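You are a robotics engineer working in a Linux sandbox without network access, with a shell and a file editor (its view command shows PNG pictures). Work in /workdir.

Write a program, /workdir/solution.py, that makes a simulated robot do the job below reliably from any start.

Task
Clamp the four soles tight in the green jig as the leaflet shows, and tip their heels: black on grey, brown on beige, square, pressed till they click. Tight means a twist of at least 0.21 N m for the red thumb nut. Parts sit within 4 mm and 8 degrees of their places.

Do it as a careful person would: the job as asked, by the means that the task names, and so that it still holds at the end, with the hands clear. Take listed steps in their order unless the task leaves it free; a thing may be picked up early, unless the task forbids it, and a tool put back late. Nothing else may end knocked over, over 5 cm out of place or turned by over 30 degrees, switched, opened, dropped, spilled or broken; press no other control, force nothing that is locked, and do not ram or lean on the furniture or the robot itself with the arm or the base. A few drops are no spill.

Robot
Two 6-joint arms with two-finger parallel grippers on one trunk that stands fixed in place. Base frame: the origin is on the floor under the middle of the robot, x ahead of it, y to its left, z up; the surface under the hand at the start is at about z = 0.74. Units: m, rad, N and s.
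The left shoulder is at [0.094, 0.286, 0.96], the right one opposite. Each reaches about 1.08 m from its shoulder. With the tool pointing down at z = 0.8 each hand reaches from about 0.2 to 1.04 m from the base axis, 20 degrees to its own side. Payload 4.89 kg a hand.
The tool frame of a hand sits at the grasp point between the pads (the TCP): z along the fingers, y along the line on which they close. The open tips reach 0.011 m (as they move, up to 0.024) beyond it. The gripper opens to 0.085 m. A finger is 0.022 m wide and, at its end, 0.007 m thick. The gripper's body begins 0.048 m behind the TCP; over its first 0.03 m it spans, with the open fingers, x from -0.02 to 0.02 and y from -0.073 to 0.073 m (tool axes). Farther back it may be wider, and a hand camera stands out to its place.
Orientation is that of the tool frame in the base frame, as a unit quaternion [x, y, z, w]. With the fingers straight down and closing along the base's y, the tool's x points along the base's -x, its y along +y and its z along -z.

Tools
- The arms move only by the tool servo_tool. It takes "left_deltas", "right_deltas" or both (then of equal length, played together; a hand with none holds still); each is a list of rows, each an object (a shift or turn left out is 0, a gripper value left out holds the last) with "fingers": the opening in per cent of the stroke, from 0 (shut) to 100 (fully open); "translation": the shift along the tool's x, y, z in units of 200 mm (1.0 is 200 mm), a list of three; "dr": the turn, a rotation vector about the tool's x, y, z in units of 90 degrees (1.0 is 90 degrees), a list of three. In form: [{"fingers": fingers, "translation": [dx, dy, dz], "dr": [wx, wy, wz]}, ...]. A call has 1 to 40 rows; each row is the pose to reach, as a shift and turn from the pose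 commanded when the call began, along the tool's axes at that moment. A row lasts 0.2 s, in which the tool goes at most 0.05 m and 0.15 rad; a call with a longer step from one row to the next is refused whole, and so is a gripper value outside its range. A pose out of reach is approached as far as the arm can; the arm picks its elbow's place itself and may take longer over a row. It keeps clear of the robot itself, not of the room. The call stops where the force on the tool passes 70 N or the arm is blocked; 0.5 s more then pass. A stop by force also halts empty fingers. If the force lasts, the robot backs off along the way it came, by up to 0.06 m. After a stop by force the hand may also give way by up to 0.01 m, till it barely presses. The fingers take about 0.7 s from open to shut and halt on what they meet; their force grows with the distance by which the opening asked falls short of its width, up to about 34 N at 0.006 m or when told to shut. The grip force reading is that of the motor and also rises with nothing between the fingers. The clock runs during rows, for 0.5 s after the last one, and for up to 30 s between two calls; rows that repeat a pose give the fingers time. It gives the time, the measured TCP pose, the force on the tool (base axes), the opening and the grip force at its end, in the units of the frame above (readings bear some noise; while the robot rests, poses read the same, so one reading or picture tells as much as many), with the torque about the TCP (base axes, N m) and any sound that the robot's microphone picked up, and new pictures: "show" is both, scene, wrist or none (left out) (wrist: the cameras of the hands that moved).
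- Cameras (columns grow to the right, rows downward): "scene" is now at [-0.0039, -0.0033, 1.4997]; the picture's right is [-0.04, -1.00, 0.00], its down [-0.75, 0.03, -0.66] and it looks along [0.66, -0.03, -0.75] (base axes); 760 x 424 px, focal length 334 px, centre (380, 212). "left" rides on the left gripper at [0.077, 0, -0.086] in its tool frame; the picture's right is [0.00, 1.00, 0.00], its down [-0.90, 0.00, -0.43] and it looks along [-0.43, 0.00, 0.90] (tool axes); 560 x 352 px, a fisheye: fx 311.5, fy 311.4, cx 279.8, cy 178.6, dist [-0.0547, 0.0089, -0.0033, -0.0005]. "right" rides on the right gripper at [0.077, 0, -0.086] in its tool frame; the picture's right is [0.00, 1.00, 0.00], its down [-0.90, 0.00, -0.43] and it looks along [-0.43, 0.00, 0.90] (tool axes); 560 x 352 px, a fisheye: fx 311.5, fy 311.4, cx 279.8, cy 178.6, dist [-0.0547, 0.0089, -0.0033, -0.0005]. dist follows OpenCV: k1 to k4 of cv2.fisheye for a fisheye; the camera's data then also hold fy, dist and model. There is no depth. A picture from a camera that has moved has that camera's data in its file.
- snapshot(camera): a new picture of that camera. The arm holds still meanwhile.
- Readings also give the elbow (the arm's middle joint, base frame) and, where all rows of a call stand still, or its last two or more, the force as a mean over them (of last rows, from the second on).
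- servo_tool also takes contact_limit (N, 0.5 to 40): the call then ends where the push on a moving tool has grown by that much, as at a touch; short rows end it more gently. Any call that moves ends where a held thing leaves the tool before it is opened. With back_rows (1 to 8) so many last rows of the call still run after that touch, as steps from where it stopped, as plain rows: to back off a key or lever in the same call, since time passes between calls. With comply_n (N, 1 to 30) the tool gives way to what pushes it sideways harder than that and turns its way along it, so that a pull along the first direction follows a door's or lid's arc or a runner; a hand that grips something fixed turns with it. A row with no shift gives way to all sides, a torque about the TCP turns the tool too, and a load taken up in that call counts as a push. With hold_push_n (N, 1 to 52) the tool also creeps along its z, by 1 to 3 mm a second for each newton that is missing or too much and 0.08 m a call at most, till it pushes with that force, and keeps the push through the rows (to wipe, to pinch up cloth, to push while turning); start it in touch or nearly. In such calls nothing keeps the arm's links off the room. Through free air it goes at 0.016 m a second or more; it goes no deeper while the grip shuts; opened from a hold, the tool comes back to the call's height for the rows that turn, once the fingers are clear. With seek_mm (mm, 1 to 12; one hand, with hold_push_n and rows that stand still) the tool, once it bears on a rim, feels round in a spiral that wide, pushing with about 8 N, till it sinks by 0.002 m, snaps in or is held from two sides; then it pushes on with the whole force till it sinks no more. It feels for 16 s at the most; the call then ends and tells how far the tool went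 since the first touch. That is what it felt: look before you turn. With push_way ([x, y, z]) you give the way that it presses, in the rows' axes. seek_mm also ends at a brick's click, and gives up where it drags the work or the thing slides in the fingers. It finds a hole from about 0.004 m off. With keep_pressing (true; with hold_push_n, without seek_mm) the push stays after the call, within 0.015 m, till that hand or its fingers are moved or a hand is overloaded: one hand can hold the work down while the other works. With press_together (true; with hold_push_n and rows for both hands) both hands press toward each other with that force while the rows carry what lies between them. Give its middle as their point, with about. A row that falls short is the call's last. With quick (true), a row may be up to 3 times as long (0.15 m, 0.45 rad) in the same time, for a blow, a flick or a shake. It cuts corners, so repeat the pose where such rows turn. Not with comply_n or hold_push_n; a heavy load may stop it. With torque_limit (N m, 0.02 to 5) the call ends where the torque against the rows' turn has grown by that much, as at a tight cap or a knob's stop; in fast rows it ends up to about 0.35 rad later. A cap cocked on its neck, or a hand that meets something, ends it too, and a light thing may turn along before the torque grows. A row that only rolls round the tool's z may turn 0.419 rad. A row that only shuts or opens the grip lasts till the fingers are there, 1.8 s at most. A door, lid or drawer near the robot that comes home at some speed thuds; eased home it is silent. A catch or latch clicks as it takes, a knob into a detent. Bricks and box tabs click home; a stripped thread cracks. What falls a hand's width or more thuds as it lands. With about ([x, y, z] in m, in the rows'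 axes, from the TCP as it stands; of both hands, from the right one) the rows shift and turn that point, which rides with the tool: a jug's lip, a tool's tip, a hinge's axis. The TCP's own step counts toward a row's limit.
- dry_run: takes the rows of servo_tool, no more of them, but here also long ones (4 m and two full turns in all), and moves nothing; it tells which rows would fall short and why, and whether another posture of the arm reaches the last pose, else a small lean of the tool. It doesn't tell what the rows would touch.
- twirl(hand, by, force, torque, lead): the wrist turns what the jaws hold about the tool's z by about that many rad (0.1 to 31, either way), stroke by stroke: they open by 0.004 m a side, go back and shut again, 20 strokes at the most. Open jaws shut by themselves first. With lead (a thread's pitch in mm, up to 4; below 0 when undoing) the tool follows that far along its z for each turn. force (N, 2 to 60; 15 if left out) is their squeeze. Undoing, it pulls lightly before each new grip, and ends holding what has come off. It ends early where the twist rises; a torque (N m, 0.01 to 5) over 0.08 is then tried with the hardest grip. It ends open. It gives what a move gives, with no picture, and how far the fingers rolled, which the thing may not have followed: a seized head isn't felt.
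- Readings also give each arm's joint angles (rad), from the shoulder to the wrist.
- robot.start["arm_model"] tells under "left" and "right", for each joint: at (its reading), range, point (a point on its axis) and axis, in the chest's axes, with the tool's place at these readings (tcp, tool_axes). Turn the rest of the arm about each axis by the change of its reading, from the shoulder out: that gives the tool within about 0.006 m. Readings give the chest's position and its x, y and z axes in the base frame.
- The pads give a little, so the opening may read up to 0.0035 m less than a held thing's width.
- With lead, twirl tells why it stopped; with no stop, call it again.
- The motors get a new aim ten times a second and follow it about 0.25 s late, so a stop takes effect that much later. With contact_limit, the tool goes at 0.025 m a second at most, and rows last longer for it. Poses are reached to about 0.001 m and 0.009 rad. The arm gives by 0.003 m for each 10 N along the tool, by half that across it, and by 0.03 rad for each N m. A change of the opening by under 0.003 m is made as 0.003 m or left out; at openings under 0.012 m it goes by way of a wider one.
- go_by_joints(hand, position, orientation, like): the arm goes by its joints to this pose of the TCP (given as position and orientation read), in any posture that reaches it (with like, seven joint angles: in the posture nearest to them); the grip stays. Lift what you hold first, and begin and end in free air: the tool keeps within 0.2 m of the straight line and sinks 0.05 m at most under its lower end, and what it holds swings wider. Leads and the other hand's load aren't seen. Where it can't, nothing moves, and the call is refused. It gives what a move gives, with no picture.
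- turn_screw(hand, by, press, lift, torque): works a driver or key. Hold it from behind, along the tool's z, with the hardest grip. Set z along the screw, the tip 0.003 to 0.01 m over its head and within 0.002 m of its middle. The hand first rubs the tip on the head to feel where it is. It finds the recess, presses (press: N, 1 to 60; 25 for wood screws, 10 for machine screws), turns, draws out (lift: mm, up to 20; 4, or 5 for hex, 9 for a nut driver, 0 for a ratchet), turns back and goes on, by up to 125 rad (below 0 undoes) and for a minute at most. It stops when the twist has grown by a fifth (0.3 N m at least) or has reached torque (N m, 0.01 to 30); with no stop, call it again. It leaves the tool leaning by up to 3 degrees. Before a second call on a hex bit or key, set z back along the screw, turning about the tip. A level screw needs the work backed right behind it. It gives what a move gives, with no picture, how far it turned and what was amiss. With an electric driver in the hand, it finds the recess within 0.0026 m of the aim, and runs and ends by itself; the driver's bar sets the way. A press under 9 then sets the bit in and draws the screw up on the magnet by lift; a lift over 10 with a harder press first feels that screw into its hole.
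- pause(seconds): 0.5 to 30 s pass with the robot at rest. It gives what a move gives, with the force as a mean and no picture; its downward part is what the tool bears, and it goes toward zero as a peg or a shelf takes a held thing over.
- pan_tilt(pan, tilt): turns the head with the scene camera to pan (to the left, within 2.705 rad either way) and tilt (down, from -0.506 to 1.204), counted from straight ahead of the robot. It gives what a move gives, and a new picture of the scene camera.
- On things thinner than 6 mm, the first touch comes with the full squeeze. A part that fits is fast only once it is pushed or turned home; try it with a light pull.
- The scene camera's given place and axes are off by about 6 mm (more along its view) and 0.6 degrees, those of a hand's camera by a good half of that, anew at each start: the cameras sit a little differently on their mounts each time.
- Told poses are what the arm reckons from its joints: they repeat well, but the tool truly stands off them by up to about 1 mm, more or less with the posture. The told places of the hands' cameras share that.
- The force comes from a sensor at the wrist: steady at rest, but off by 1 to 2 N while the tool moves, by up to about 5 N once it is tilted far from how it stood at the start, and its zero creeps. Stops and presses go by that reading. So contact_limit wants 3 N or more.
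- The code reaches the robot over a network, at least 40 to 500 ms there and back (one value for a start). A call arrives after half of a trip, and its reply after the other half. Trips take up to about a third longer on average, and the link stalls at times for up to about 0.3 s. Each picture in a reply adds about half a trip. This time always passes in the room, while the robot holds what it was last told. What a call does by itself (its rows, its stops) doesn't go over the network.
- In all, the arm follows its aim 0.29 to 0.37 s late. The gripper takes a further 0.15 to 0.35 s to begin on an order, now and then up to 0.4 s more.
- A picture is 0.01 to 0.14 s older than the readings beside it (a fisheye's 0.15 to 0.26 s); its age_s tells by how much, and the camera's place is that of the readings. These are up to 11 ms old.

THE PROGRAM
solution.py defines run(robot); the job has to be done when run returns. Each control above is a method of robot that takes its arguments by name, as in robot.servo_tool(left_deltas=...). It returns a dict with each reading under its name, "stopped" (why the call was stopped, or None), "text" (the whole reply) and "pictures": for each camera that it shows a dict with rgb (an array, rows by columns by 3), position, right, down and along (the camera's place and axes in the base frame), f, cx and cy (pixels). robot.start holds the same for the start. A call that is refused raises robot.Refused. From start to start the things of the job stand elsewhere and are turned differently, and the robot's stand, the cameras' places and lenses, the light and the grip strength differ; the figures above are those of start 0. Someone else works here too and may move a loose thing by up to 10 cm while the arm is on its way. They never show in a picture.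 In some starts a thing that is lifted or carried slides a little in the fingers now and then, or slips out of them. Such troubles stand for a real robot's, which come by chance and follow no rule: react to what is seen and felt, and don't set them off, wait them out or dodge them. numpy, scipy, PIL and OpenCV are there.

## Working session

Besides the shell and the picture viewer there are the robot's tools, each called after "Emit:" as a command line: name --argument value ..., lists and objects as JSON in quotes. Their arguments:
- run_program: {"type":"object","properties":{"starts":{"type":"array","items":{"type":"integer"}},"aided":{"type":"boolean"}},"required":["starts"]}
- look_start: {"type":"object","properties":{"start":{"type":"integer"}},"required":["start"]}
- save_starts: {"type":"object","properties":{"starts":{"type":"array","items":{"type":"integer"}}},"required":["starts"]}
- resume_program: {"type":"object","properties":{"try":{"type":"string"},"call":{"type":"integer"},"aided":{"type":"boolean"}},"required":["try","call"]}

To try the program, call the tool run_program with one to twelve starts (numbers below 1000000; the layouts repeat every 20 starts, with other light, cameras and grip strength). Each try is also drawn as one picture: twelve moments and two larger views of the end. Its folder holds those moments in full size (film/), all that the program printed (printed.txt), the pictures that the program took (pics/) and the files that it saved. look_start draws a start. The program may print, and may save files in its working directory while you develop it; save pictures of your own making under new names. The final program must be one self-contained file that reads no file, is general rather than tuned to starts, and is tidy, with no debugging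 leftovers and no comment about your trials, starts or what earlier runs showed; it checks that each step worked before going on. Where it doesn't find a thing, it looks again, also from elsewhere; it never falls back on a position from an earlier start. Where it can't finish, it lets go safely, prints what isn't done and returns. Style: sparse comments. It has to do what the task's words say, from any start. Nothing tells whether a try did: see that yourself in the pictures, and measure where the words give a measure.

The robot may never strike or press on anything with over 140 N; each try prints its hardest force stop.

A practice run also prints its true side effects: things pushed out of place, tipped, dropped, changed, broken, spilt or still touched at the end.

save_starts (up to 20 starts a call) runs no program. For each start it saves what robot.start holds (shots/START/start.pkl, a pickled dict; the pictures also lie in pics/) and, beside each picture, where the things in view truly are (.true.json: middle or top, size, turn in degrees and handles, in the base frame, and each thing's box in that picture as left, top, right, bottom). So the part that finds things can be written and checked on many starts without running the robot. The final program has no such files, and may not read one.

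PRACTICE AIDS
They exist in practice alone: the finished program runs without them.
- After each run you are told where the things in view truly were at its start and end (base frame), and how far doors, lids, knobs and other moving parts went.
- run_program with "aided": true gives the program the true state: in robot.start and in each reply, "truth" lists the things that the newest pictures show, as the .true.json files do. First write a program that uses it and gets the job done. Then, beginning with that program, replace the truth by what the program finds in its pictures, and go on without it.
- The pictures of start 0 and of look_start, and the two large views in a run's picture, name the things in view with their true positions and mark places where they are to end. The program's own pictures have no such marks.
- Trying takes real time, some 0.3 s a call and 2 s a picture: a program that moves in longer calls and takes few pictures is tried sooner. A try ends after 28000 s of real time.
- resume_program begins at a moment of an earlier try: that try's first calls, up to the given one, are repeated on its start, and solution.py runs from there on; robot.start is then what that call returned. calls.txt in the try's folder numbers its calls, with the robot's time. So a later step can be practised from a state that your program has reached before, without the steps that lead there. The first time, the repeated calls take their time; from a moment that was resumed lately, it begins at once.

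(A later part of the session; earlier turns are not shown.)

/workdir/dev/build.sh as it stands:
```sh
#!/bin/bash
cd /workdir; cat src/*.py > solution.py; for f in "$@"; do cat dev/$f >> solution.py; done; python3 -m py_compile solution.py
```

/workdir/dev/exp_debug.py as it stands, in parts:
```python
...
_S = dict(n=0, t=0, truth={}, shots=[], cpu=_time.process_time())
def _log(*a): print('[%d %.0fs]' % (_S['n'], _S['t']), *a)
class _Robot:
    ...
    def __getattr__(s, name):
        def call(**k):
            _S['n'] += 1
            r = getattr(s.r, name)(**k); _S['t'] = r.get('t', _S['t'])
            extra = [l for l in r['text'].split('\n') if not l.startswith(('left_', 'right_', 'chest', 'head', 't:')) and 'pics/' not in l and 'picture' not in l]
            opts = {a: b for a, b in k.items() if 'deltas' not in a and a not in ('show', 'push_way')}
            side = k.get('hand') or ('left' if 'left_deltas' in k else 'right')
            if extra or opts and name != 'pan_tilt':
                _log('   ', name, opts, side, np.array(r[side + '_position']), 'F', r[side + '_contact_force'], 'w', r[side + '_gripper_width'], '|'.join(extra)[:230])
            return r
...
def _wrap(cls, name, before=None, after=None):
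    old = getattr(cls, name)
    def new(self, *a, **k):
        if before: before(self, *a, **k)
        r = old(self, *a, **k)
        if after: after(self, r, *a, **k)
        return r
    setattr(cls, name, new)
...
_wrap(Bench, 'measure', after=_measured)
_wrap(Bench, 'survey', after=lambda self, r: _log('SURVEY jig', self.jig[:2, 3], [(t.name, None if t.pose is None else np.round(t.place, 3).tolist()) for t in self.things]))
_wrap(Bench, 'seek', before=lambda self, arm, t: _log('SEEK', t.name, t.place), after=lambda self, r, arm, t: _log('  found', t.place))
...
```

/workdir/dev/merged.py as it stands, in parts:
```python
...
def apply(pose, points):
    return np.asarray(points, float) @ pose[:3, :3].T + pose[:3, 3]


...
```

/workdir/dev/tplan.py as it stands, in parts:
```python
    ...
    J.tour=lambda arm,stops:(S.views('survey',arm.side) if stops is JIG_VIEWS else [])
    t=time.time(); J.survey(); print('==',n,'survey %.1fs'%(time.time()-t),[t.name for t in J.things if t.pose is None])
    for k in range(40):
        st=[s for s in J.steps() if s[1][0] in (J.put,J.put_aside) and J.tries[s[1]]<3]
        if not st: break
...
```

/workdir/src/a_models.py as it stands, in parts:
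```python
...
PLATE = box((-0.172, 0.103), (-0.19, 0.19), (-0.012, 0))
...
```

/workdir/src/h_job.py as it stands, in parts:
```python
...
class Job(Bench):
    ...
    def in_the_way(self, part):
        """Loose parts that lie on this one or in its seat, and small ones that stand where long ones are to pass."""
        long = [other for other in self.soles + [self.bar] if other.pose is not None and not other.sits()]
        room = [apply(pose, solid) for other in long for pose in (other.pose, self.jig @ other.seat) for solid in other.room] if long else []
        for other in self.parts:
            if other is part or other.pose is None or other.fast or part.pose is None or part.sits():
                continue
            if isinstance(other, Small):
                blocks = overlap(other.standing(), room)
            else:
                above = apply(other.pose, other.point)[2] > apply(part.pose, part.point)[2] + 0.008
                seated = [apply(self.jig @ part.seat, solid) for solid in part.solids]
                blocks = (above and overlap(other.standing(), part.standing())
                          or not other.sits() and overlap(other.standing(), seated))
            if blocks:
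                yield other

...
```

```bash
cd /workdir && sed -i 's/and J.tries\[s\[1\]\]<3\]/and J.tries[s[1]]<3 and s[1][1].pose is not None]/' dev/tplan.py && sed -i "s/\[t.name for t in J.things if t.pose is None\])/[(t.name,[np.round(x[:3,3],3).tolist() for x in truths(S,t)]) for t in J.things[2:] if t.pose is None])/" dev/tplan.py && (python3 dev/tplan.py 1 2 3 4 5 6 7 8 9 > /tmp/a.txt 2>&1 & python3 dev/tplan.py 10 11 12 13 14 15 16 17 18 19 > /tmp/b.txt 2>&1; wait); cat /tmp/a.txt /tmp/b.txt | grep -v "move the .*\[0. 0. 0.\] False cramp 0.[0-3]. 0.00 2" | cut -c1-175
```

```text
== 1 survey 29.6s []
   set a black tip on the left grey s l [0.69 0.   0.79] [-0.1  -0.15  0.  ] -> [0.72 0.24 0.83] [ 0.   -0.15 -0.  ] True cramp 1.45 0.00 2 2.6s
== 2 survey 28.1s []
   move the brown tip aside           r [ 0.67 -0.27  0.79] [1.46 0.   0.  ] -> [0.36 0.1  0.78] [0. 0. 0.] False cramp 0.40 0.00 2 1.5s
   put the red nut in its place       l [0.96 0.16 0.77] [-0.52  0.15  0.  ] -> [ 0.66 -0.24  0.82] [-0.16  0.15  0.  ] True cramp 0.10 0.00 2 3.1s
== 3 survey 33.3s []
   put the red nut in its place       l [0.95 0.24 0.77] [-0.52  0.15  0.  ] -> [ 0.66 -0.15  0.82] [-0.2   0.15  0.  ] True cramp 0.20 0.03 2 3.2s
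== 4 survey 32.9s [('brown tip', [[0.887, -0.026, 0.754], [0.668, -0.393, 0.754]])]
   move the brown tip aside           r [ 0.89 -0.03  0.78] [-0.47  0.15  0.  ] -> [ 0.46 -0.1   0.78] [0.   0.15 0.  ] False cramp 0.10 0.00 2 2.4s
   set a black tip on the right grey  r [ 0.93 -0.38  0.78] [-0.49  0.15 -0.  ] -> [0.82 0.1  0.83] [0.   0.15 0.  ] True cramp 0.00 0.00 2 1.1s
== 5 survey 35.2s []
   move the brown tip aside           l [0.7  0.01 0.79] [ 0.89 -0.15 -0.  ] -> [0.36 0.1  0.77] [ 0.   -0.15  0.  ] False cramp 0.10 0.00 2 1.2s
   put the right beige sole in its pl r [ 0.59 -0.32  0.77] [-2.82  0.15 -0.  ] -> [ 0.63 -0.04  0.78] [-0.    0.08  0.  ] True cramp 0.00 0.03 2 0.5s
   put the red nut in its place       l [0.95 0.37 0.77] [-1.05  0.3   0.  ] -> [0.66 0.01 0.82] [-0.66  0.3   0.  ] True cramp 0.10 0.00 2 2.9s
== 6 survey 28.5s []
== 7 survey 27.7s []
   move the black tip aside           r [ 0.72 -0.1   0.79] [ 0.63  0.15 -0.  ] -> [ 0.36 -0.    0.77] [0.   0.15 0.  ] False cramp 0.10 0.00 2 0.8s
   set a black tip on the right grey  l [ 0.21 -0.26  0.79] [1.56 0.   0.  ] -> [ 0.72 -0.    0.82] [0. 0. 0.] True cramp 0.70 0.00 2 1.2s
== 8 survey 37.4s []
   put the left grey sole in its plac l [0.67 0.36 0.76] [0.68 0.   0.  ] -> [0.68 0.19 0.78] [0.   0.07 0.  ] True cramp 1.52 0.00 2 1.0s
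   put the red nut in its place       l [1.   0.36 0.77] [-1.05  0.45  0.  ] -> [ 0.7  -0.04  0.82] [-0.53  0.45 -0.  ] True cramp 0.10 0.00 2 4.4s
   set a black tip on the left grey s r [ 0.92 -0.31  0.77] [-0.6  0.3  0. ] -> [0.77 0.19 0.83] [0.  0.3 0. ] True cramp 0.00 0.00 2 1.6s
   set a brown tip on the right beige r [ 0.88 -0.35  0.77] [-0.8  0.3  0. ] -> [ 0.77 -0.09  0.83] [0.  0.3 0. ] True cramp 0.20 0.00 2 1.6s
== 9 survey 36.0s []
   move the black tip aside           r [ 0.74 -0.2   0.79] [0.37 0.   0.  ] -> [ 0.36 -0.    0.77] [0. 0. 0.] False cramp 0.70 0.00 2 1.2s
   put the right beige sole in its pl r [ 0.53 -0.49  0.77] [-2.97  0.15 -0.  ] -> [ 0.63 -0.19  0.78] [ 0.    0.07 -0.  ] True cramp 0.00 0.03 2 0.5s
   set a black tip on the right grey  r [ 0.84 -0.19  0.77] [-0.21 -0.15 -0.  ] -> [ 0.72 -0.    0.83] [ 0.   -0.15 -0.  ] True cramp 7.00 0.00 2 2.0s
== 10 survey 31.4s []
== 11 survey 26.2s []
   move the black tip aside           l [0.91 0.1  0.79] [0.13 0.15 0.  ] -> [ 0.46 -0.    0.77] [0.   0.15 0.  ] False cramp 0.00 0.00 2 0.5s
   move the brown tip aside           l [0.85 0.06 0.79] [ 0.91 -0.15 -0.  ] -> [0.46 0.1  0.78] [ 0.   -0.15  0.  ] False cramp 0.40 0.00 2 1.8s
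   set a black tip on the right grey  r [ 0.99 -0.24  0.77] [-0.02  0.3  -0.  ] -> [0.82 0.15 0.83] [ 0.   0.3 -0. ] True cramp 0.00 0.00 2 1.5s
== 12 survey 31.7s []
   put the red nut in its place       l [0.96 0.46 0.77] [0.   0.15 0.  ] -> [0.76 0.05 0.82] [0.12 0.15 0.  ] True cramp 0.00 0.00 2 1.3s
   set a brown tip on the left beige  r [ 0.95 -0.1   0.78] [ 0.92  0.3  -0.  ] -> [0.82 0.1  0.83] [-0.   0.3 -0. ] True cramp 0.10 0.00 2 3.2s
== 13 survey 43.8s []
   set a brown tip on the right beige r [ 0.93 -0.2   0.79] [1.12 0.15 0.  ] -> [ 0.77 -0.09  0.83] [-0.    0.15  0.  ] True cramp 0.40 0.00 2 2.3s
== 14 survey 32.1s []
== 15 survey 28.4s []
== 16 survey 27.9s []
   move the brown tip aside           r [ 0.85 -0.11  0.78] [-0.87 -0.    0.  ] -> [ 0.46 -0.    0.77] [0. 0. 0.] False cramp 0.70 0.00 2 1.7s
   put the red nut in its place       l [1.   0.27 0.77] [0.  0.3 0. ] -> [0.75 0.04 0.82] [0.23 0.3  0.  ] True cramp 0.00 0.00 2 4.4s
   put the red nut in its place       l [0.97 0.21 0.77] [-0.52  0.15  0.  ] -> [ 0.76 -0.14  0.82] [-0.42  0.15  0.  ] True cramp 0.00 0.00 2 2.5s
   set a black tip on the left grey s r [ 0.91 -0.41  0.79] [ 0.55  0.15 -0.  ] -> [0.82 0.09 0.83] [ 0.    0.15 -0.  ] True cramp 0.10 0.00 2 3.0s
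== 17 survey 33.3s []
   set a black tip on the left grey s r [ 0.86 -0.39  0.78] [ 0.77  0.15 -0.  ] -> [0.72 0.19 0.83] [ 0.    0.15 -0.  ] True cramp 0.00 0.00 2 1.6s
== 18 survey 32.0s []
== 19 survey 27.4s []
   set a brown tip on the left beige  r [ 0.81 -0.34  0.78] [-1.03  0.15  0.  ] -> [ 0.77 -0.1   0.83] [0.   0.15 0.  ] True cramp 0.10 0.00 2 2.4s
```

```bash
cd /workdir && python3 - <<'EOF'
def sub(f,a,b,cnt=1):
    s=open(f).read(); assert a in s,(f,a); open(f,'w').write(s.replace(a,b,cnt))
sub('src/h_job.py','''        room = [apply(pose, solid) for other in long for pose in (other.pose, self.jig @ other.seat) for solid in other.room] if long else []
''','''        room = [apply(other.pose, solid) for other in long for solid in other.room]
        room += [apply(self.jig, PLATE * 1.05) for _ in long[:1]]
''')
EOF
dev/build.sh exp_debug.py
```

```text
(no output)
```

Emit:
run_program --starts '[200,205]' --aided true

```text
start 200: the program ran to its end; ended at 761 s after 202 calls; force stops 0; side effects: none; picture: runs/021_start200/film.png
truly, at the start (base frame, m): left grey sandal sole middle [0.618, 0.263, 0.763], turned -178.0 degrees; right grey sandal sole middle [0.618, -0.263, 0.763], turned 179.0 degrees; left beige sandal sole middle [0.618, 0.369, 0.763], turned 179.0 degrees; right beige sandal sole middle [0.561, -0.402, 0.763], turned 180.0 degrees; clamp bar middle [0.792, 0.123, 0.747], turned 90.0 degrees; red thumb nut middle [0.814, 0.35, 0.749], turned -23.0 degrees; red thumb nut middle [0.628, 0.453, 0.749], turned 167.0 degrees; black peg tip middle [0.806, -0.231, 0.748], turned 64.0 degrees; black peg tip middle [0.862, -0.427, 0.748], turned -114.0 degrees; brown peg tip middle [0.904, -0.268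, 0.748], turned -102.0 degrees; brown peg tip middle [0.571, -0.046, 0.76], turned 11.0 degrees; guide pillar middle [0.765, 0.525, 0.792], turned -90.0 degrees; water coupling middle [0.645, 0.525, 0.772], turned 90.0 degrees; copper sprue bush middle [0.7, 0.525, 0.762], turned -90.0 degrees; drilled holder middle [0.705, 0.525, 0.753], turned -90.0 degrees; cavity block middle [0.65, 0.602, 0.766], turned 90.0 degrees
truly, at the end (base frame, m): left grey sandal sole middle [0.619, 0.144, 0.775], turned -180.0 degrees; right grey sandal sole middle [0.619, 0.046, 0.775], turned -179.0 degrees; left beige sandal sole middle [0.619, -0.047, 0.775], turned -180.0 degrees; right beige sandal sole middle [0.618, -0.143, 0.775], turned 180.0 degrees; clamp bar middle [0.792, 0.123, 0.747], turned 90.0 degrees; red thumb nut middle [0.814, 0.35, 0.749], turned -23.0 degrees; red thumb nut middle [0.628, 0.453, 0.749], turned 167.0 degrees; black peg tip middle [0.806, -0.231, 0.748], turned 64.0 degrees; black peg tip middle [0.862, -0.427, 0.748], turned -114.0 degrees; brown peg tip middle [0.904, -0.268, 0.748], turned -102.0 degrees; brown peg tip middle [0.356, 0.0, 0.748], turned 0.0 degrees; cavity block middle [0.55, 0.602, 0.766], turned -90.0 degrees; brass thumb nut middle [0.53, 0.69, 0.749], turned 90.0 degrees; seat core middle [0.55, 0.525, 0.748], turned -90.0 degrees; core pin middle [0.53, 0.765, 0.758], turned -90.0 degrees; water coupling middle [0.645, 0.525, 0.772], turned 90.0 degrees
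allow a turn about the tool's z of: [2.793, -3.316]
[200 735s]     servo_tool {} right [ 0.6377 -0.1433  0.9228] F [-0.4, 0.3, -0.7] w 0.0851 right joints allow a turn about the tool's z of: [2.793, -3.316]
[201 739s]     servo_tool {} right [ 0.6378 -0.1433  0.9228] F [0.1, 0.2, -1.2] w 0.0851 right joints allow a turn about the tool's z of: [1.745, -4.363]
[201 739s]   saw right beige sole q0.97 [ 0.6177 -0.1422  0.7519] yaw 0 tilt 0.3 moved 2.7 seat [-0.7  0.4 -0.1] -0.0 TRUE err [-0.3 -0.4 -0.1] yaw 0.0 tilt 0
[201 739s] PUT clamp bar [0.7913 0.1228 0.7463] cpu 81
Trying to put the clamp bar in its place: the clamp bar can't be got at.
[201 739s] PUT clamp bar [0.7913 0.1228 0.7463] cpu 82
Trying to put the clamp bar in its place: the clamp bar can't be got at.
[201 739s] PUT clamp bar [0.7913 0.1228 0.7463] cpu 84
Trying to put the clamp bar in its place: the clamp bar can't be got at.
[201 739s] PUT clamp bar [0.7913 0.1228 0.7463] cpu 85
Trying to put the clamp bar in its place: the clamp bar can't be got at.
[201 739s] PUT clamp bar [0.7913 0.1228 0.7463] cpu 86
Trying to put the clamp bar in its place: the clamp bar can't be got at.
[201 739s] PUT clamp bar [0.7913 0.1228 0.7463] cpu 88
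Trying to put the clamp bar in its place: the clamp bar can't be got at.
[201 739s] PUT clamp bar [0.7913 0.1228 0.7463] cpu 89
Trying to put the clamp bar in its place: the clamp bar can't be got at.
[201 739s] PUT clamp bar [0.7913 0.1228 0.7463] cpu 91
Trying to put the clamp bar in its place: the clamp bar can't be got at.
[201 739s] PUT clamp bar [0.7913 0.1228 0.7463] cpu 92
Trying to put the clamp bar in its place: the clamp bar can't be got at.
[201 739s] PUT clamp bar [0.7913 0.1228 0.7463] cpu 94
Trying to put the clamp bar in its place: the clamp bar can't be got at.
[201 739s] PUT clamp bar [0.7913 0.1228 0.7463] cpu 95
Trying to put the clamp bar in its place: the clamp bar can't be got at.
[201 739s] PUT clamp bar [0.7913 0.1228 0.7463] cpu 97
Trying to put the clamp bar in its place: the clamp bar can't be got at.
[202 761s]     servo_tool {} right [ 0.4191 -0.5991  0.9998] F [0.8, 0.1, -0.8] w 0.0851 right joints allow a turn about the tool's z of: [3.84, -2.269]
Not done: find the red nut; put the clamp bar in its place; put the red nut in its place; tighten a red nut; set a black tip on the left grey sole; set a black tip on the right grey sole; set a brown tip on the left beige sole; set a brown tip on the right beige sole.
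[202 761s] END cpu 98

start 205: the program ran to its end; ended at 584 s after 173 calls; force stops 0; side effects: none; picture: runs/021_start205/film.png
truly, at the start (base frame, m): left grey sandal sole middle [0.618, 0.363, 0.763], turned -178.0 degrees; right grey sandal sole middle [0.595, -0.167, 0.763], turned 175.0 degrees; left beige sandal sole middle [0.548, 0.494, 0.763], turned -179.0 degrees; right beige sandal sole middle [0.606, -0.32, 0.763], turned 20.0 degrees; clamp bar middle [0.806, 0.137, 0.747], turned -91.0 degrees; red thumb nut middle [0.947, 0.369, 0.749], turned -80.0 degrees; red thumb nut middle [0.79, 0.406, 0.749], turned 94.0 degrees; black peg tip middle [0.605, -0.004, 0.76], turned -104.0 degrees; black peg tip middle [0.833, -0.154, 0.748], turned -100.0 degrees; brown peg tip middle [0.704, 0.012, 0.76], turned -128.0 degrees; brown peg tip middle [0.772, 0.008, 0.748], turned 123.0 degrees; water coupling middle [0.645, 0.625, 0.772], turned 90.0 degrees; copper sprue bush middle [0.7, 0.625, 0.762], turned -90.0 degrees; guide pillar middle [0.765, 0.625, 0.792], turned -90.0 degrees; drilled holder middle [0.705, 0.625, 0.753], turned -90.0 degrees; seat core middle [0.55, 0.625, 0.748], turned -90.0 degrees
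truly, at the end (base frame, m): left grey sandal sole middle [0.618, 0.244, 0.775], turned 180.0 degrees; right grey sandal sole middle [0.619, 0.147, 0.775], turned 180.0 degrees; left beige sandal sole middle [0.618, 0.053, 0.775], turned 180.0 degrees; right beige sandal sole middle [0.619, -0.043, 0.775], turned 180.0 degrees; clamp bar middle [0.808, 0.137, 0.747], turned -90.0 degrees; red thumb nut middle [0.947, 0.369, 0.749], turned -80.0 degrees; red thumb nut middle [0.79, 0.406, 0.749], turned 94.0 degrees; black peg tip middle [0.358, 0.0, 0.749], turned -90.0 degrees; black peg tip middle [0.833, -0.154, 0.748], turned -100.0 degrees; brown peg tip middle [0.357, 0.1, 0.748], turned 180.0 degrees; brown peg tip middle [0.784, -0.005, 0.749], turned 110.0 degrees; seat core middle [0.55, 0.625, 0.748], turned -90.0 degrees; cavity block middle [0.55, 0.702, 0.766], turned -90.0 degrees; water coupling middle [0.645, 0.625, 0.772], turned 90.0 degrees; brass thumb nut middle [0.53, 0.79, 0.749], turned 90.0 degrees; cavity block middle [0.65, 0.702, 0.766], turned 90.0 degrees
.0802 right joints allow a turn about the tool's z of: [2.618, -3.316]
[171 560s]     servo_tool {} right [ 0.6383 -0.0428  0.9222] F [-0.2, 0.2, -0.1] w 0.0853 right joints allow a turn about the tool's z of: [2.618, -3.316]
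[172 564s]     servo_tool {} right [ 0.6384 -0.0426  0.9222] F [-0.2, 0.1, -0.1] w 0.0853 right joints allow a turn about the tool's z of: [1.571, -4.363]
[172 564s]   saw right beige sole q0.97 [ 0.6191 -0.0417  0.7516] yaw 0 tilt 0.3 moved 1.8 seat [ 0.5  1.  -0.4] 0.0 TRUE err [ 0.1  0.1 -0.4] yaw 0.1 tilt 0
[172 564s] PUT clamp bar [0.8057 0.1374 0.747 ] cpu 65
Trying to put the clamp bar in its place: the clamp bar can't be got at.
[172 564s] PUT clamp bar [0.8057 0.1374 0.747 ] cpu 67
Trying to put the clamp bar in its place: the clamp bar can't be got at.
[172 564s] PUT clamp bar [0.8057 0.1374 0.747 ] cpu 68
Trying to put the clamp bar in its place: the clamp bar can't be got at.
[172 564s] PUT clamp bar [0.8057 0.1374 0.747 ] cpu 69
Trying to put the clamp bar in its place: the clamp bar can't be got at.
[172 564s] PUT clamp bar [0.8057 0.1374 0.747 ] cpu 71
Trying to put the clamp bar in its place: the clamp bar can't be got at.
[172 564s] PUT clamp bar [0.8057 0.1374 0.747 ] cpu 72
Trying to put the clamp bar in its place: the clamp bar can't be got at.
[172 564s] PUT clamp bar [0.8057 0.1374 0.747 ] cpu 73
Trying to put the clamp bar in its place: the clamp bar can't be got at.
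[172 564s] PUT clamp bar [0.8057 0.1374 0.747 ] cpu 75
Trying to put the clamp bar in its place: the clamp bar can't be got at.
[172 564s] PUT clamp bar [0.8057 0.1374 0.747 ] cpu 76
Trying to put the clamp bar in its place: the clamp bar can't be got at.
[172 564s] PUT clamp bar [0.8057 0.1374 0.747 ] cpu 77
Trying to put the clamp bar in its place: the clamp bar can't be got at.
[172 564s] PUT clamp bar [0.8057 0.1374 0.747 ] cpu 78
Trying to put the clamp bar in its place: the clamp bar can't be got at.
[172 564s] PUT clamp bar [0.8057 0.1374 0.747 ] cpu 80
Trying to put the clamp bar in its place: the clamp bar can't be got at.
[173 584s]     servo_tool {} right [ 0.4199 -0.6     0.9996] F [0.0, 0.4, 0.1] w 0.0853 right joints allow a turn about the tool's z of: [3.84, -2.269]
Not done: put the clamp bar in its place; put the red nut in its place; tighten a red nut; set a black tip on the left grey sole; set a black tip on the right grey sole; set a brown tip on the left beige sole; set a brown tip on the right beige sole.
[173 584s] END cpu 81
```

```bash
cd /workdir && python3 - <<'EOF'
def sub(f,a,b,cnt=1):
    s=open(f).read(); assert a in s,(f,a); open(f,'w').write(s.replace(a,b,cnt))
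f='dev/exp_debug.py'
sub(f,"def _log(*a): print('[%d %.0fs]' % (_S['n'], _S['t']), *a)","_print = print\n_LOG = open('log.txt', 'w')\ndef _log(*a): _print('[%d %.0fs]' % (_S['n'], _S['t']), *a, file=_LOG, flush=True)\ndef print(*a): _log('!!', *a); _print(*a)")
sub(f,"and 'picture' not in l]","and 'picture' not in l and 'joints allow' not in l]")
sub(f,"_wrap(Bench, 'survey', after=","_wrap(Bench, 'survey', after=lambda self, r: _pickle.dump(dict(clutter=self.clutter, table=self.table, jig=self.jig, things=[(t.name, t.pose) for t in self.things]), open('map%d.pkl' % self.rounds, 'wb')))\n_wrap(Bench, 'survey', after=")
EOF
for s in 200 205; do sed 's/\(left\|right\) joints allow a turn[^]]*\]//' runs/021_start$s/printed.txt | grep -v "servo_tool {} .* w [0-9.]* *$" | grep -v "PUT clamp\|can't be got" | cut -c1-600 > /tmp/p$s.txt; done; wc /tmp/p20*.txt; head -70 /tmp/p200.txt
```

```text
   65  1945 11247 /tmp/p200.txt
   83  2160 12030 /tmp/p205.txt
  148  4105 23277 total
[22 92s] SURVEY jig [0.6567 0.0001] [('leaflet', [0.835, 0.798, 0.74]), ('leaflet', [0.801, 0.158, 0.74]), ('tip holder', [0.831, -0.319, 0.74]), ('left grey sole', [0.618, 0.262, 0.74]), ('right grey sole', [0.618, -0.262, 0.74]), ('left beige sole', [0.618, 0.367, 0.741]), ('right beige sole', [0.561, -0.401, 0.739]), ('clamp bar', [0.791, 0.123, 0.746]), ('red nut', [0.627, 0.454, 0.753]), ('red nut', None), ('black tip', [0.806, -0.231, 0.753]), ('black tip', [0.862, -0.427, 0.753]), ('brown tip', [0.571, -0.046, 0.766]), ('brown tip', [0.904, -0.268, 0.754])]
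[42 206s] SURVEY jig [0.6567 0.0001] [('leaflet', [0.835, 0.798, 0.74]), ('leaflet', [0.801, 0.158, 0.74]), ('tip holder', [0.831, -0.319, 0.74]), ('left grey sole', [0.618, 0.262, 0.74]), ('right grey sole', [0.618, -0.262, 0.74]), ('left beige sole', [0.618, 0.367, 0.741]), ('right beige sole', [0.561, -0.401, 0.739]), ('clamp bar', [0.791, 0.123, 0.746]), ('red nut', [0.627, 0.454, 0.753]), ('red nut', None), ('black tip', [0.806, -0.231, 0.753]), ('black tip', [0.862, -0.427, 0.753]), ('brown tip', [0.571, -0.046, 0.766]), ('brown tip', [0.904, -0.268, 0.754])]
[62 296s] SURVEY jig [0.6567 0.0001] [('leaflet', [0.835, 0.798, 0.74]), ('leaflet', [0.801, 0.158, 0.74]), ('tip holder', [0.831, -0.319, 0.74]), ('left grey sole', [0.618, 0.262, 0.74]), ('right grey sole', [0.618, -0.262, 0.74]), ('left beige sole', [0.618, 0.367, 0.741]), ('right beige sole', [0.561, -0.401, 0.739]), ('clamp bar', [0.791, 0.123, 0.746]), ('red nut', [0.627, 0.454, 0.753]), ('red nut', None), ('black tip', [0.806, -0.231, 0.753]), ('black tip', [0.862, -0.427, 0.753]), ('brown tip', [0.571, -0.046, 0.766]), ('brown tip', [0.904, -0.268, 0.754])]
[82 384s] SURVEY jig [0.6567 0.0001] [('leaflet', [0.835, 0.798, 0.74]), ('leaflet', [0.801, 0.158, 0.74]), ('tip holder', [0.831, -0.319, 0.74]), ('left grey sole', [0.618, 0.262, 0.74]), ('right grey sole', [0.618, -0.262, 0.74]), ('left beige sole', [0.618, 0.367, 0.741]), ('right beige sole', [0.561, -0.401, 0.739]), ('clamp bar', [0.791, 0.123, 0.746]), ('red nut', [0.627, 0.454, 0.753]), ('red nut', None), ('black tip', [0.806, -0.231, 0.753]), ('black tip', [0.862, -0.427, 0.753]), ('brown tip', [0.571, -0.046, 0.766]), ('brown tip', [0.904, -0.268, 0.754])]
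[82 384s] PUT_ASIDE brown tip [ 0.5708 -0.0459  0.7658] cpu 72
[84 399s]   saw brown tip q0.85 [ 0.5713 -0.0459  0.766 ] yaw 12 tilt 0.0 moved 0.6  TRUE err [0.3 0.1 0. ] yaw 0.6 tilt 0
[84 399s]   take right [ 0.5713 -0.0459  0.7849] [ 0.2 -0.   0. ] 0.028 -> [ 0.3567 -0.      0.7734] [0. 0. 0.] 0.028 False
[86 404s]     servo_tool {'contact_limit': 5} right [ 0.5712 -0.0458  0.7852] F [0.0, 0.4, -0.7] w 0.0285 
[87 406s]   held w 0.0181 off [-0.1  0.1  0.4]
[89 410s]   hover off [ 0.   0.  12.1] w 0.0181
[90 414s]     servo_tool {'contact_limit': 3} right [0.3563 0.0002 0.7732] F [0.1, 0.8, 0.0] w 0.0181 |stopped in row 16 (right hand): the force on the tool changed by as much as was asked; the commanded pose now lies on the row's line, as far along as the tool got
[92 417s] PUT left grey sole [0.6177 0.2615 0.7402] cpu 73
[95 430s]   saw left grey sole q0.99 [0.6177 0.2614 0.7398] yaw 1 tilt 0.0 moved 0.5  TRUE err [-0.3 -0.4 -0.2] yaw -0.5 tilt 0
[95 430s]   take left [0.6347 0.2619 0.7638] [0.03 0.   0.  ] 0.08 -> [0.6329 0.1427 0.7761] [-0.  0.  0.] 0.08 True
[100 440s]     servo_tool {'contact_limit': 5} left [0.6354 0.2612 0.7633] F [-0.2, -0.1, 0.0] w 0.0803 
[101 442s]   held w 0.0429 off [ 0.  -0.5  1.7]
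[106 450s]   hover off [ 0.5  0.4 26. ] w 0.0425
[107 454s]     servo_tool {'contact_limit': 5} left [0.6334 0.1431 0.7824] F [0.4, -0.5, -0.5] w 0.0425 |stopped in row 14 (left hand): the force on the tool changed by as much as was asked; the commanded pose now lies on the row's line, as far along as the tool got
[108 467s]     servo_tool {'hold_push_n': 10, 'seek_mm': 3} left [0.638  0.1457 0.777 ] F [-0.4, -0.2, 1.9] w 0.0422 |the left tool went since the first touch: [0.0047, 0.0026, -0.0055]|stopped in row 5 (left hand): it sank and bears again, or is held from two sides; the commanded po
[109 468s]     servo_tool {'contact_limit': 5} left [0.638  0.1459 0.777 ] F [0.3, 0.1, 0.2] w 0.0422 |stopped in row 3 (left hand): the force on the tool changed by as much as was asked; the commanded pose now lies on the row's line, as far along as the tool got
[114 479s]   saw left grey sole q0.99 [0.6182 0.1426 0.7518] yaw 0 tilt 0.1 moved 5.3 seat [ 0.3 -0.1 -0.2] 0.2 TRUE err [-0.8 -0.2 -0.2] yaw 0.2 tilt 0
[114 479s] PUT right grey sole [ 0.6182 -0.2619  0.7399] cpu 75
[117 491s]   saw right grey sole q0.99 [ 0.6181 -0.2616  0.7398] yaw -1 tilt 0.1 moved 0.2  TRUE err [ 0.1  0.2 -0.2] yaw 0.1 tilt 0
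[117 491s]   take right [ 0.6351 -0.2619  0.7639] [-0.02  0.    0.  ] 0.08 -> [0.6332 0.0474 0.7761] [ 0. -0.  0.] 0.08 True
[122 501s]     servo_tool {'contact_limit': 5} right [ 0.6349 -0.2616  0.7643] F [0.7, 0.1, -0.4] w 0.0803 
[123 503s]   held w 0.0444 off [-0.9  0.3  1.5]
[128 515s]   hover off [-0.2  0.4 26. ] w 0.0433
[129 518s]     servo_tool {'contact_limit': 5} right [0.6334 0.0479 0.7824] F [0.9, 0.1, -0.7] w 0.0433 |stopped in row 14 (right hand): the force on the tool changed by as much as was asked; the commanded pose now lies on the row's line, as far along as the tool got
[130 532s]     servo_tool {'hold_push_n': 10, 'seek_mm': 3} right [0.642  0.0501 0.7764] F [-0.1, -0.5, 0.1] w 0.0422 |the right tool went since the first touch: [0.0086, 0.0021, -0.0058]|stopped in row 5 (right hand): it sank and bears again, or is held from two sides; the commanded
[131 533s]     servo_tool {'contact_limit': 5} right [0.6419 0.0502 0.7764] F [0.0, 0.8, -0.4] w 0.0414 |stopped in row 3 (right hand): the force on the tool changed by as much as was asked; the commanded pose now lies on the row's line, as far along as the tool got
[136 543s]   saw right grey sole q0.98 [0.619  0.0472 0.7518] yaw 1 tilt 0.2 moved 8.5 seat [ 0.8 -0.2 -0.2] 0.6 TRUE err [-0.  -0.  -0.2] yaw -0.3 tilt 0
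[136 543s] PUT left beige sole [0.6177 0.3673 0.7406] cpu 76
[139 556s]   saw left beige sole q0.98 [0.6177 0.3672 0.7401] yaw -2 tilt 0.2 moved 0.6  TRUE err [-0.2 -0.6  0.1] yaw -0.6 tilt 0
[139 556s]   take left [0.6348 0.3667 0.7641] [-0.03  0.    0.  ] 0.08 -> [ 0.6328 -0.0473  0.7761] [-0.  0.  0.] 0.08 True
[144 566s]     servo_tool {'contact_limit': 5} left [0.6348 0.3671 0.7646] F [-0.1, -0.1, 0.7] w 0.0803 
[145 568s]   held w 0.0444 off [-0.7  0.6  3. ]
[150 581s]   hover off [ 0.7  0.4 25.6] w 0.04
[151 584s]     servo_tool {'contact_limit': 5} left [ 0.6328 -0.0471  0.7854] F [0.0, -0.5, 0.3] w 0.04 |stopped in row 13 (left hand): the force on the tool changed by as much as was asked; the commanded pose now lies on the row's line, as far along as the tool got
[152 602s]     servo_tool {'hold_push_n': 10, 'seek_mm': 3} left [ 0.6328 -0.0501  0.7845] F [3.0, 0.8, 5.9] w 0.0385 |the left tool went since the first touch: [0.0, -0.0031, -0.0008]
[153 603s]     servo_tool {'contact_limit': 5} left [ 0.6315 -0.0501  0.7846] F [0.9, 0.1, 0.2] w 0.0381 |stopped in row 3 (left hand): the force on the tool changed by as much as was asked; the commanded pose now lies on the row's line, as far along as the tool got
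[154 621s]     servo_tool {'hold_push_n': 10, 'seek_mm': 5} left [ 0.6278 -0.045   0.7833] F [-6.9, -1.9, 9.3] w 0.0377 |the left tool went since the first touch: [-0.0037, 0.0049, -0.0011]
[155 622s]     servo_tool {'contact_limit': 5} left [ 0.6289 -0.044   0.7833] F [-0.6, -0.8, 0.5] w 0.0374 |stopped in row 3 (left hand): the force on the tool changed by as much as was asked; the commanded pose now lies on the row's line, as far along as the tool got
[159 631s]   saw left beige sole q0.97 [ 0.6016 -0.0459  0.7572] yaw 1 tilt 2.5 moved 13.1 seat [-16.2   1.4   5.2] 1.0 TRUE err [-1.4  0.3  0.2] yaw -0.0 tilt 2
[159 631s] PUT left beige sole [ 0.6016 -0.0459  0.7572] cpu 78
[162 646s]   saw left beige sole q0.99 [ 0.6019 -0.0461  0.7569] yaw 1 tilt 2.3 moved 0.5 seat [-16.3   1.5   4.9] 1.0 TRUE err [-1.1  0.1 -0.1] yaw 0.0 tilt 2
[162 646s]   take right [ 0.6192 -0.0458  0.7803] [0.02 0.   0.  ] 0.08 -> [ 0.6326 -0.0476  0.7761] [ 0.    0.04 -0.  ] 0.08 True
[167 656s]     servo_tool {'contact_limit': 5} right [ 0.6193 -0.0454  0.7801] F [0.7, 0.4, -0.7] w 0.0803 
[168 658s]   held w 0.044 off [-0.8  0.2  2.2]
[173 665s]   hover off [-0.7  0.5 26.4] w 0.0437
[174 669s]     servo_tool {'contact_limit': 5} right [ 0.6321 -0.0476  0.7822] F [0.8, 0.4, -1.0] w 0.0437 |stopped in row 14 (right hand): the force on the tool changed by as much as was asked; the commanded pose now lies on the row's line, as far along as the tool got
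[175 679s]     servo_tool {'hold_push_n': 10, 'seek_mm': 3} right [ 0.6364 -0.0489  0.7777] F [0.7, -0.1, -0.6] w 0.0429 |the right tool went since the first touch: [0.0044, -0.0013, -0.0049]|stopped in row 5 (right hand): it sank and bears again, or is held from two sides; the commande
[176 681s]     servo_tool {'contact_limit': 5} right [ 0.6363 -0.0486  0.7778] F [0.3, 0.4, -0.5] w 0.0425 |stopped in row 3 (right hand): the force on the tool changed by as much as was asked; the commanded pose now lies on the row's line, as far along as the tool got
[181 691s]   saw left beige sole q0.98 [ 0.619  -0.048   0.7518] yaw 0 tilt 0.3 moved 3.8 seat [ 0.7 -0.4 -0.2] 0.1 TRUE err [-0.   0.2 -0.2] yaw 0.1 tilt 0
[181 691s] PUT right beige sole [ 0.5607 -0.4012  0.7395] cpu 79
[183 699s]   saw right beige sole q0.97 [ 0.5605 -0.4012  0.7399] yaw -0 tilt 0.1 moved 0.5  TRUE err [-0.5 -0.4 -0.1] yaw -0.2 tilt 0
[183 699s]   take right [ 0.5775 -0.4013  0.764 ] [-0.  0.  0.] 0.08 -> [ 0.6333 -0.1426  0.7761] [ 0. -0. -0.] 0.08 True
[187 707s]     servo_tool {'contact_limit': 5} right [ 0.5774 -0.4012  0.7638] F [0.1, 0.4, -0.5] w 0.0799 
[188 709s]   held w 0.0437 off [-0.9  0.4  1.7]
[193 718s]   hover off [-0.9 -1.1 25.4] w 0.0437
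[194 722s]     servo_tool {'contact_limit': 5} right [ 0.6331 -0.1435  0.7828] F [1.5, 0.0, -0.3] w 0.0433 |stopped in row 13 (right hand): the force on the tool changed by as much as was asked; the commanded pose now lies on the row's line, as far along as the tool got
[195 727s]     servo_tool {'hold_push_n': 10, 'seek_mm': 3} right [ 0.6342 -0.1433  0.7776] F [0.3, 0.8, 0.4] w 0.0433 |the right tool went since the first touch: [0.0011, 0.0001, -0.0051]|stopped in row 5 (right hand): it sank and bears again, or is held from two sides; the commanded
[196 728s]     servo_tool {'contact_limit': 5} right [ 0.6342 -0.1434  0.7776] F [0.9, 1.0, -0.4] w 0.0433 |stopped in row 3 (right hand): the force on the tool changed by as much as was asked; the commanded pose now lies on the row's line, as far along as the tool got
[201 739s]   saw right beige sole q0.97 [ 0.6177 -0.1422  0.7519] yaw 0 tilt 0.3 moved 2.7 seat [-0.7  0.4 -0.1] -0.0 TRUE err [-0.3 -0.4 -0.1] yaw 0.0 tilt 0
Not done: find the red nut; put the clamp bar in its place; put the red nut in its place; tighten a red nut; set a black tip on the left grey sole; set a black tip on the right grey sole; set a brown tip on the left beige sole; set a brown tip on the right beige sole.
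[202 761s] END cpu 98
```

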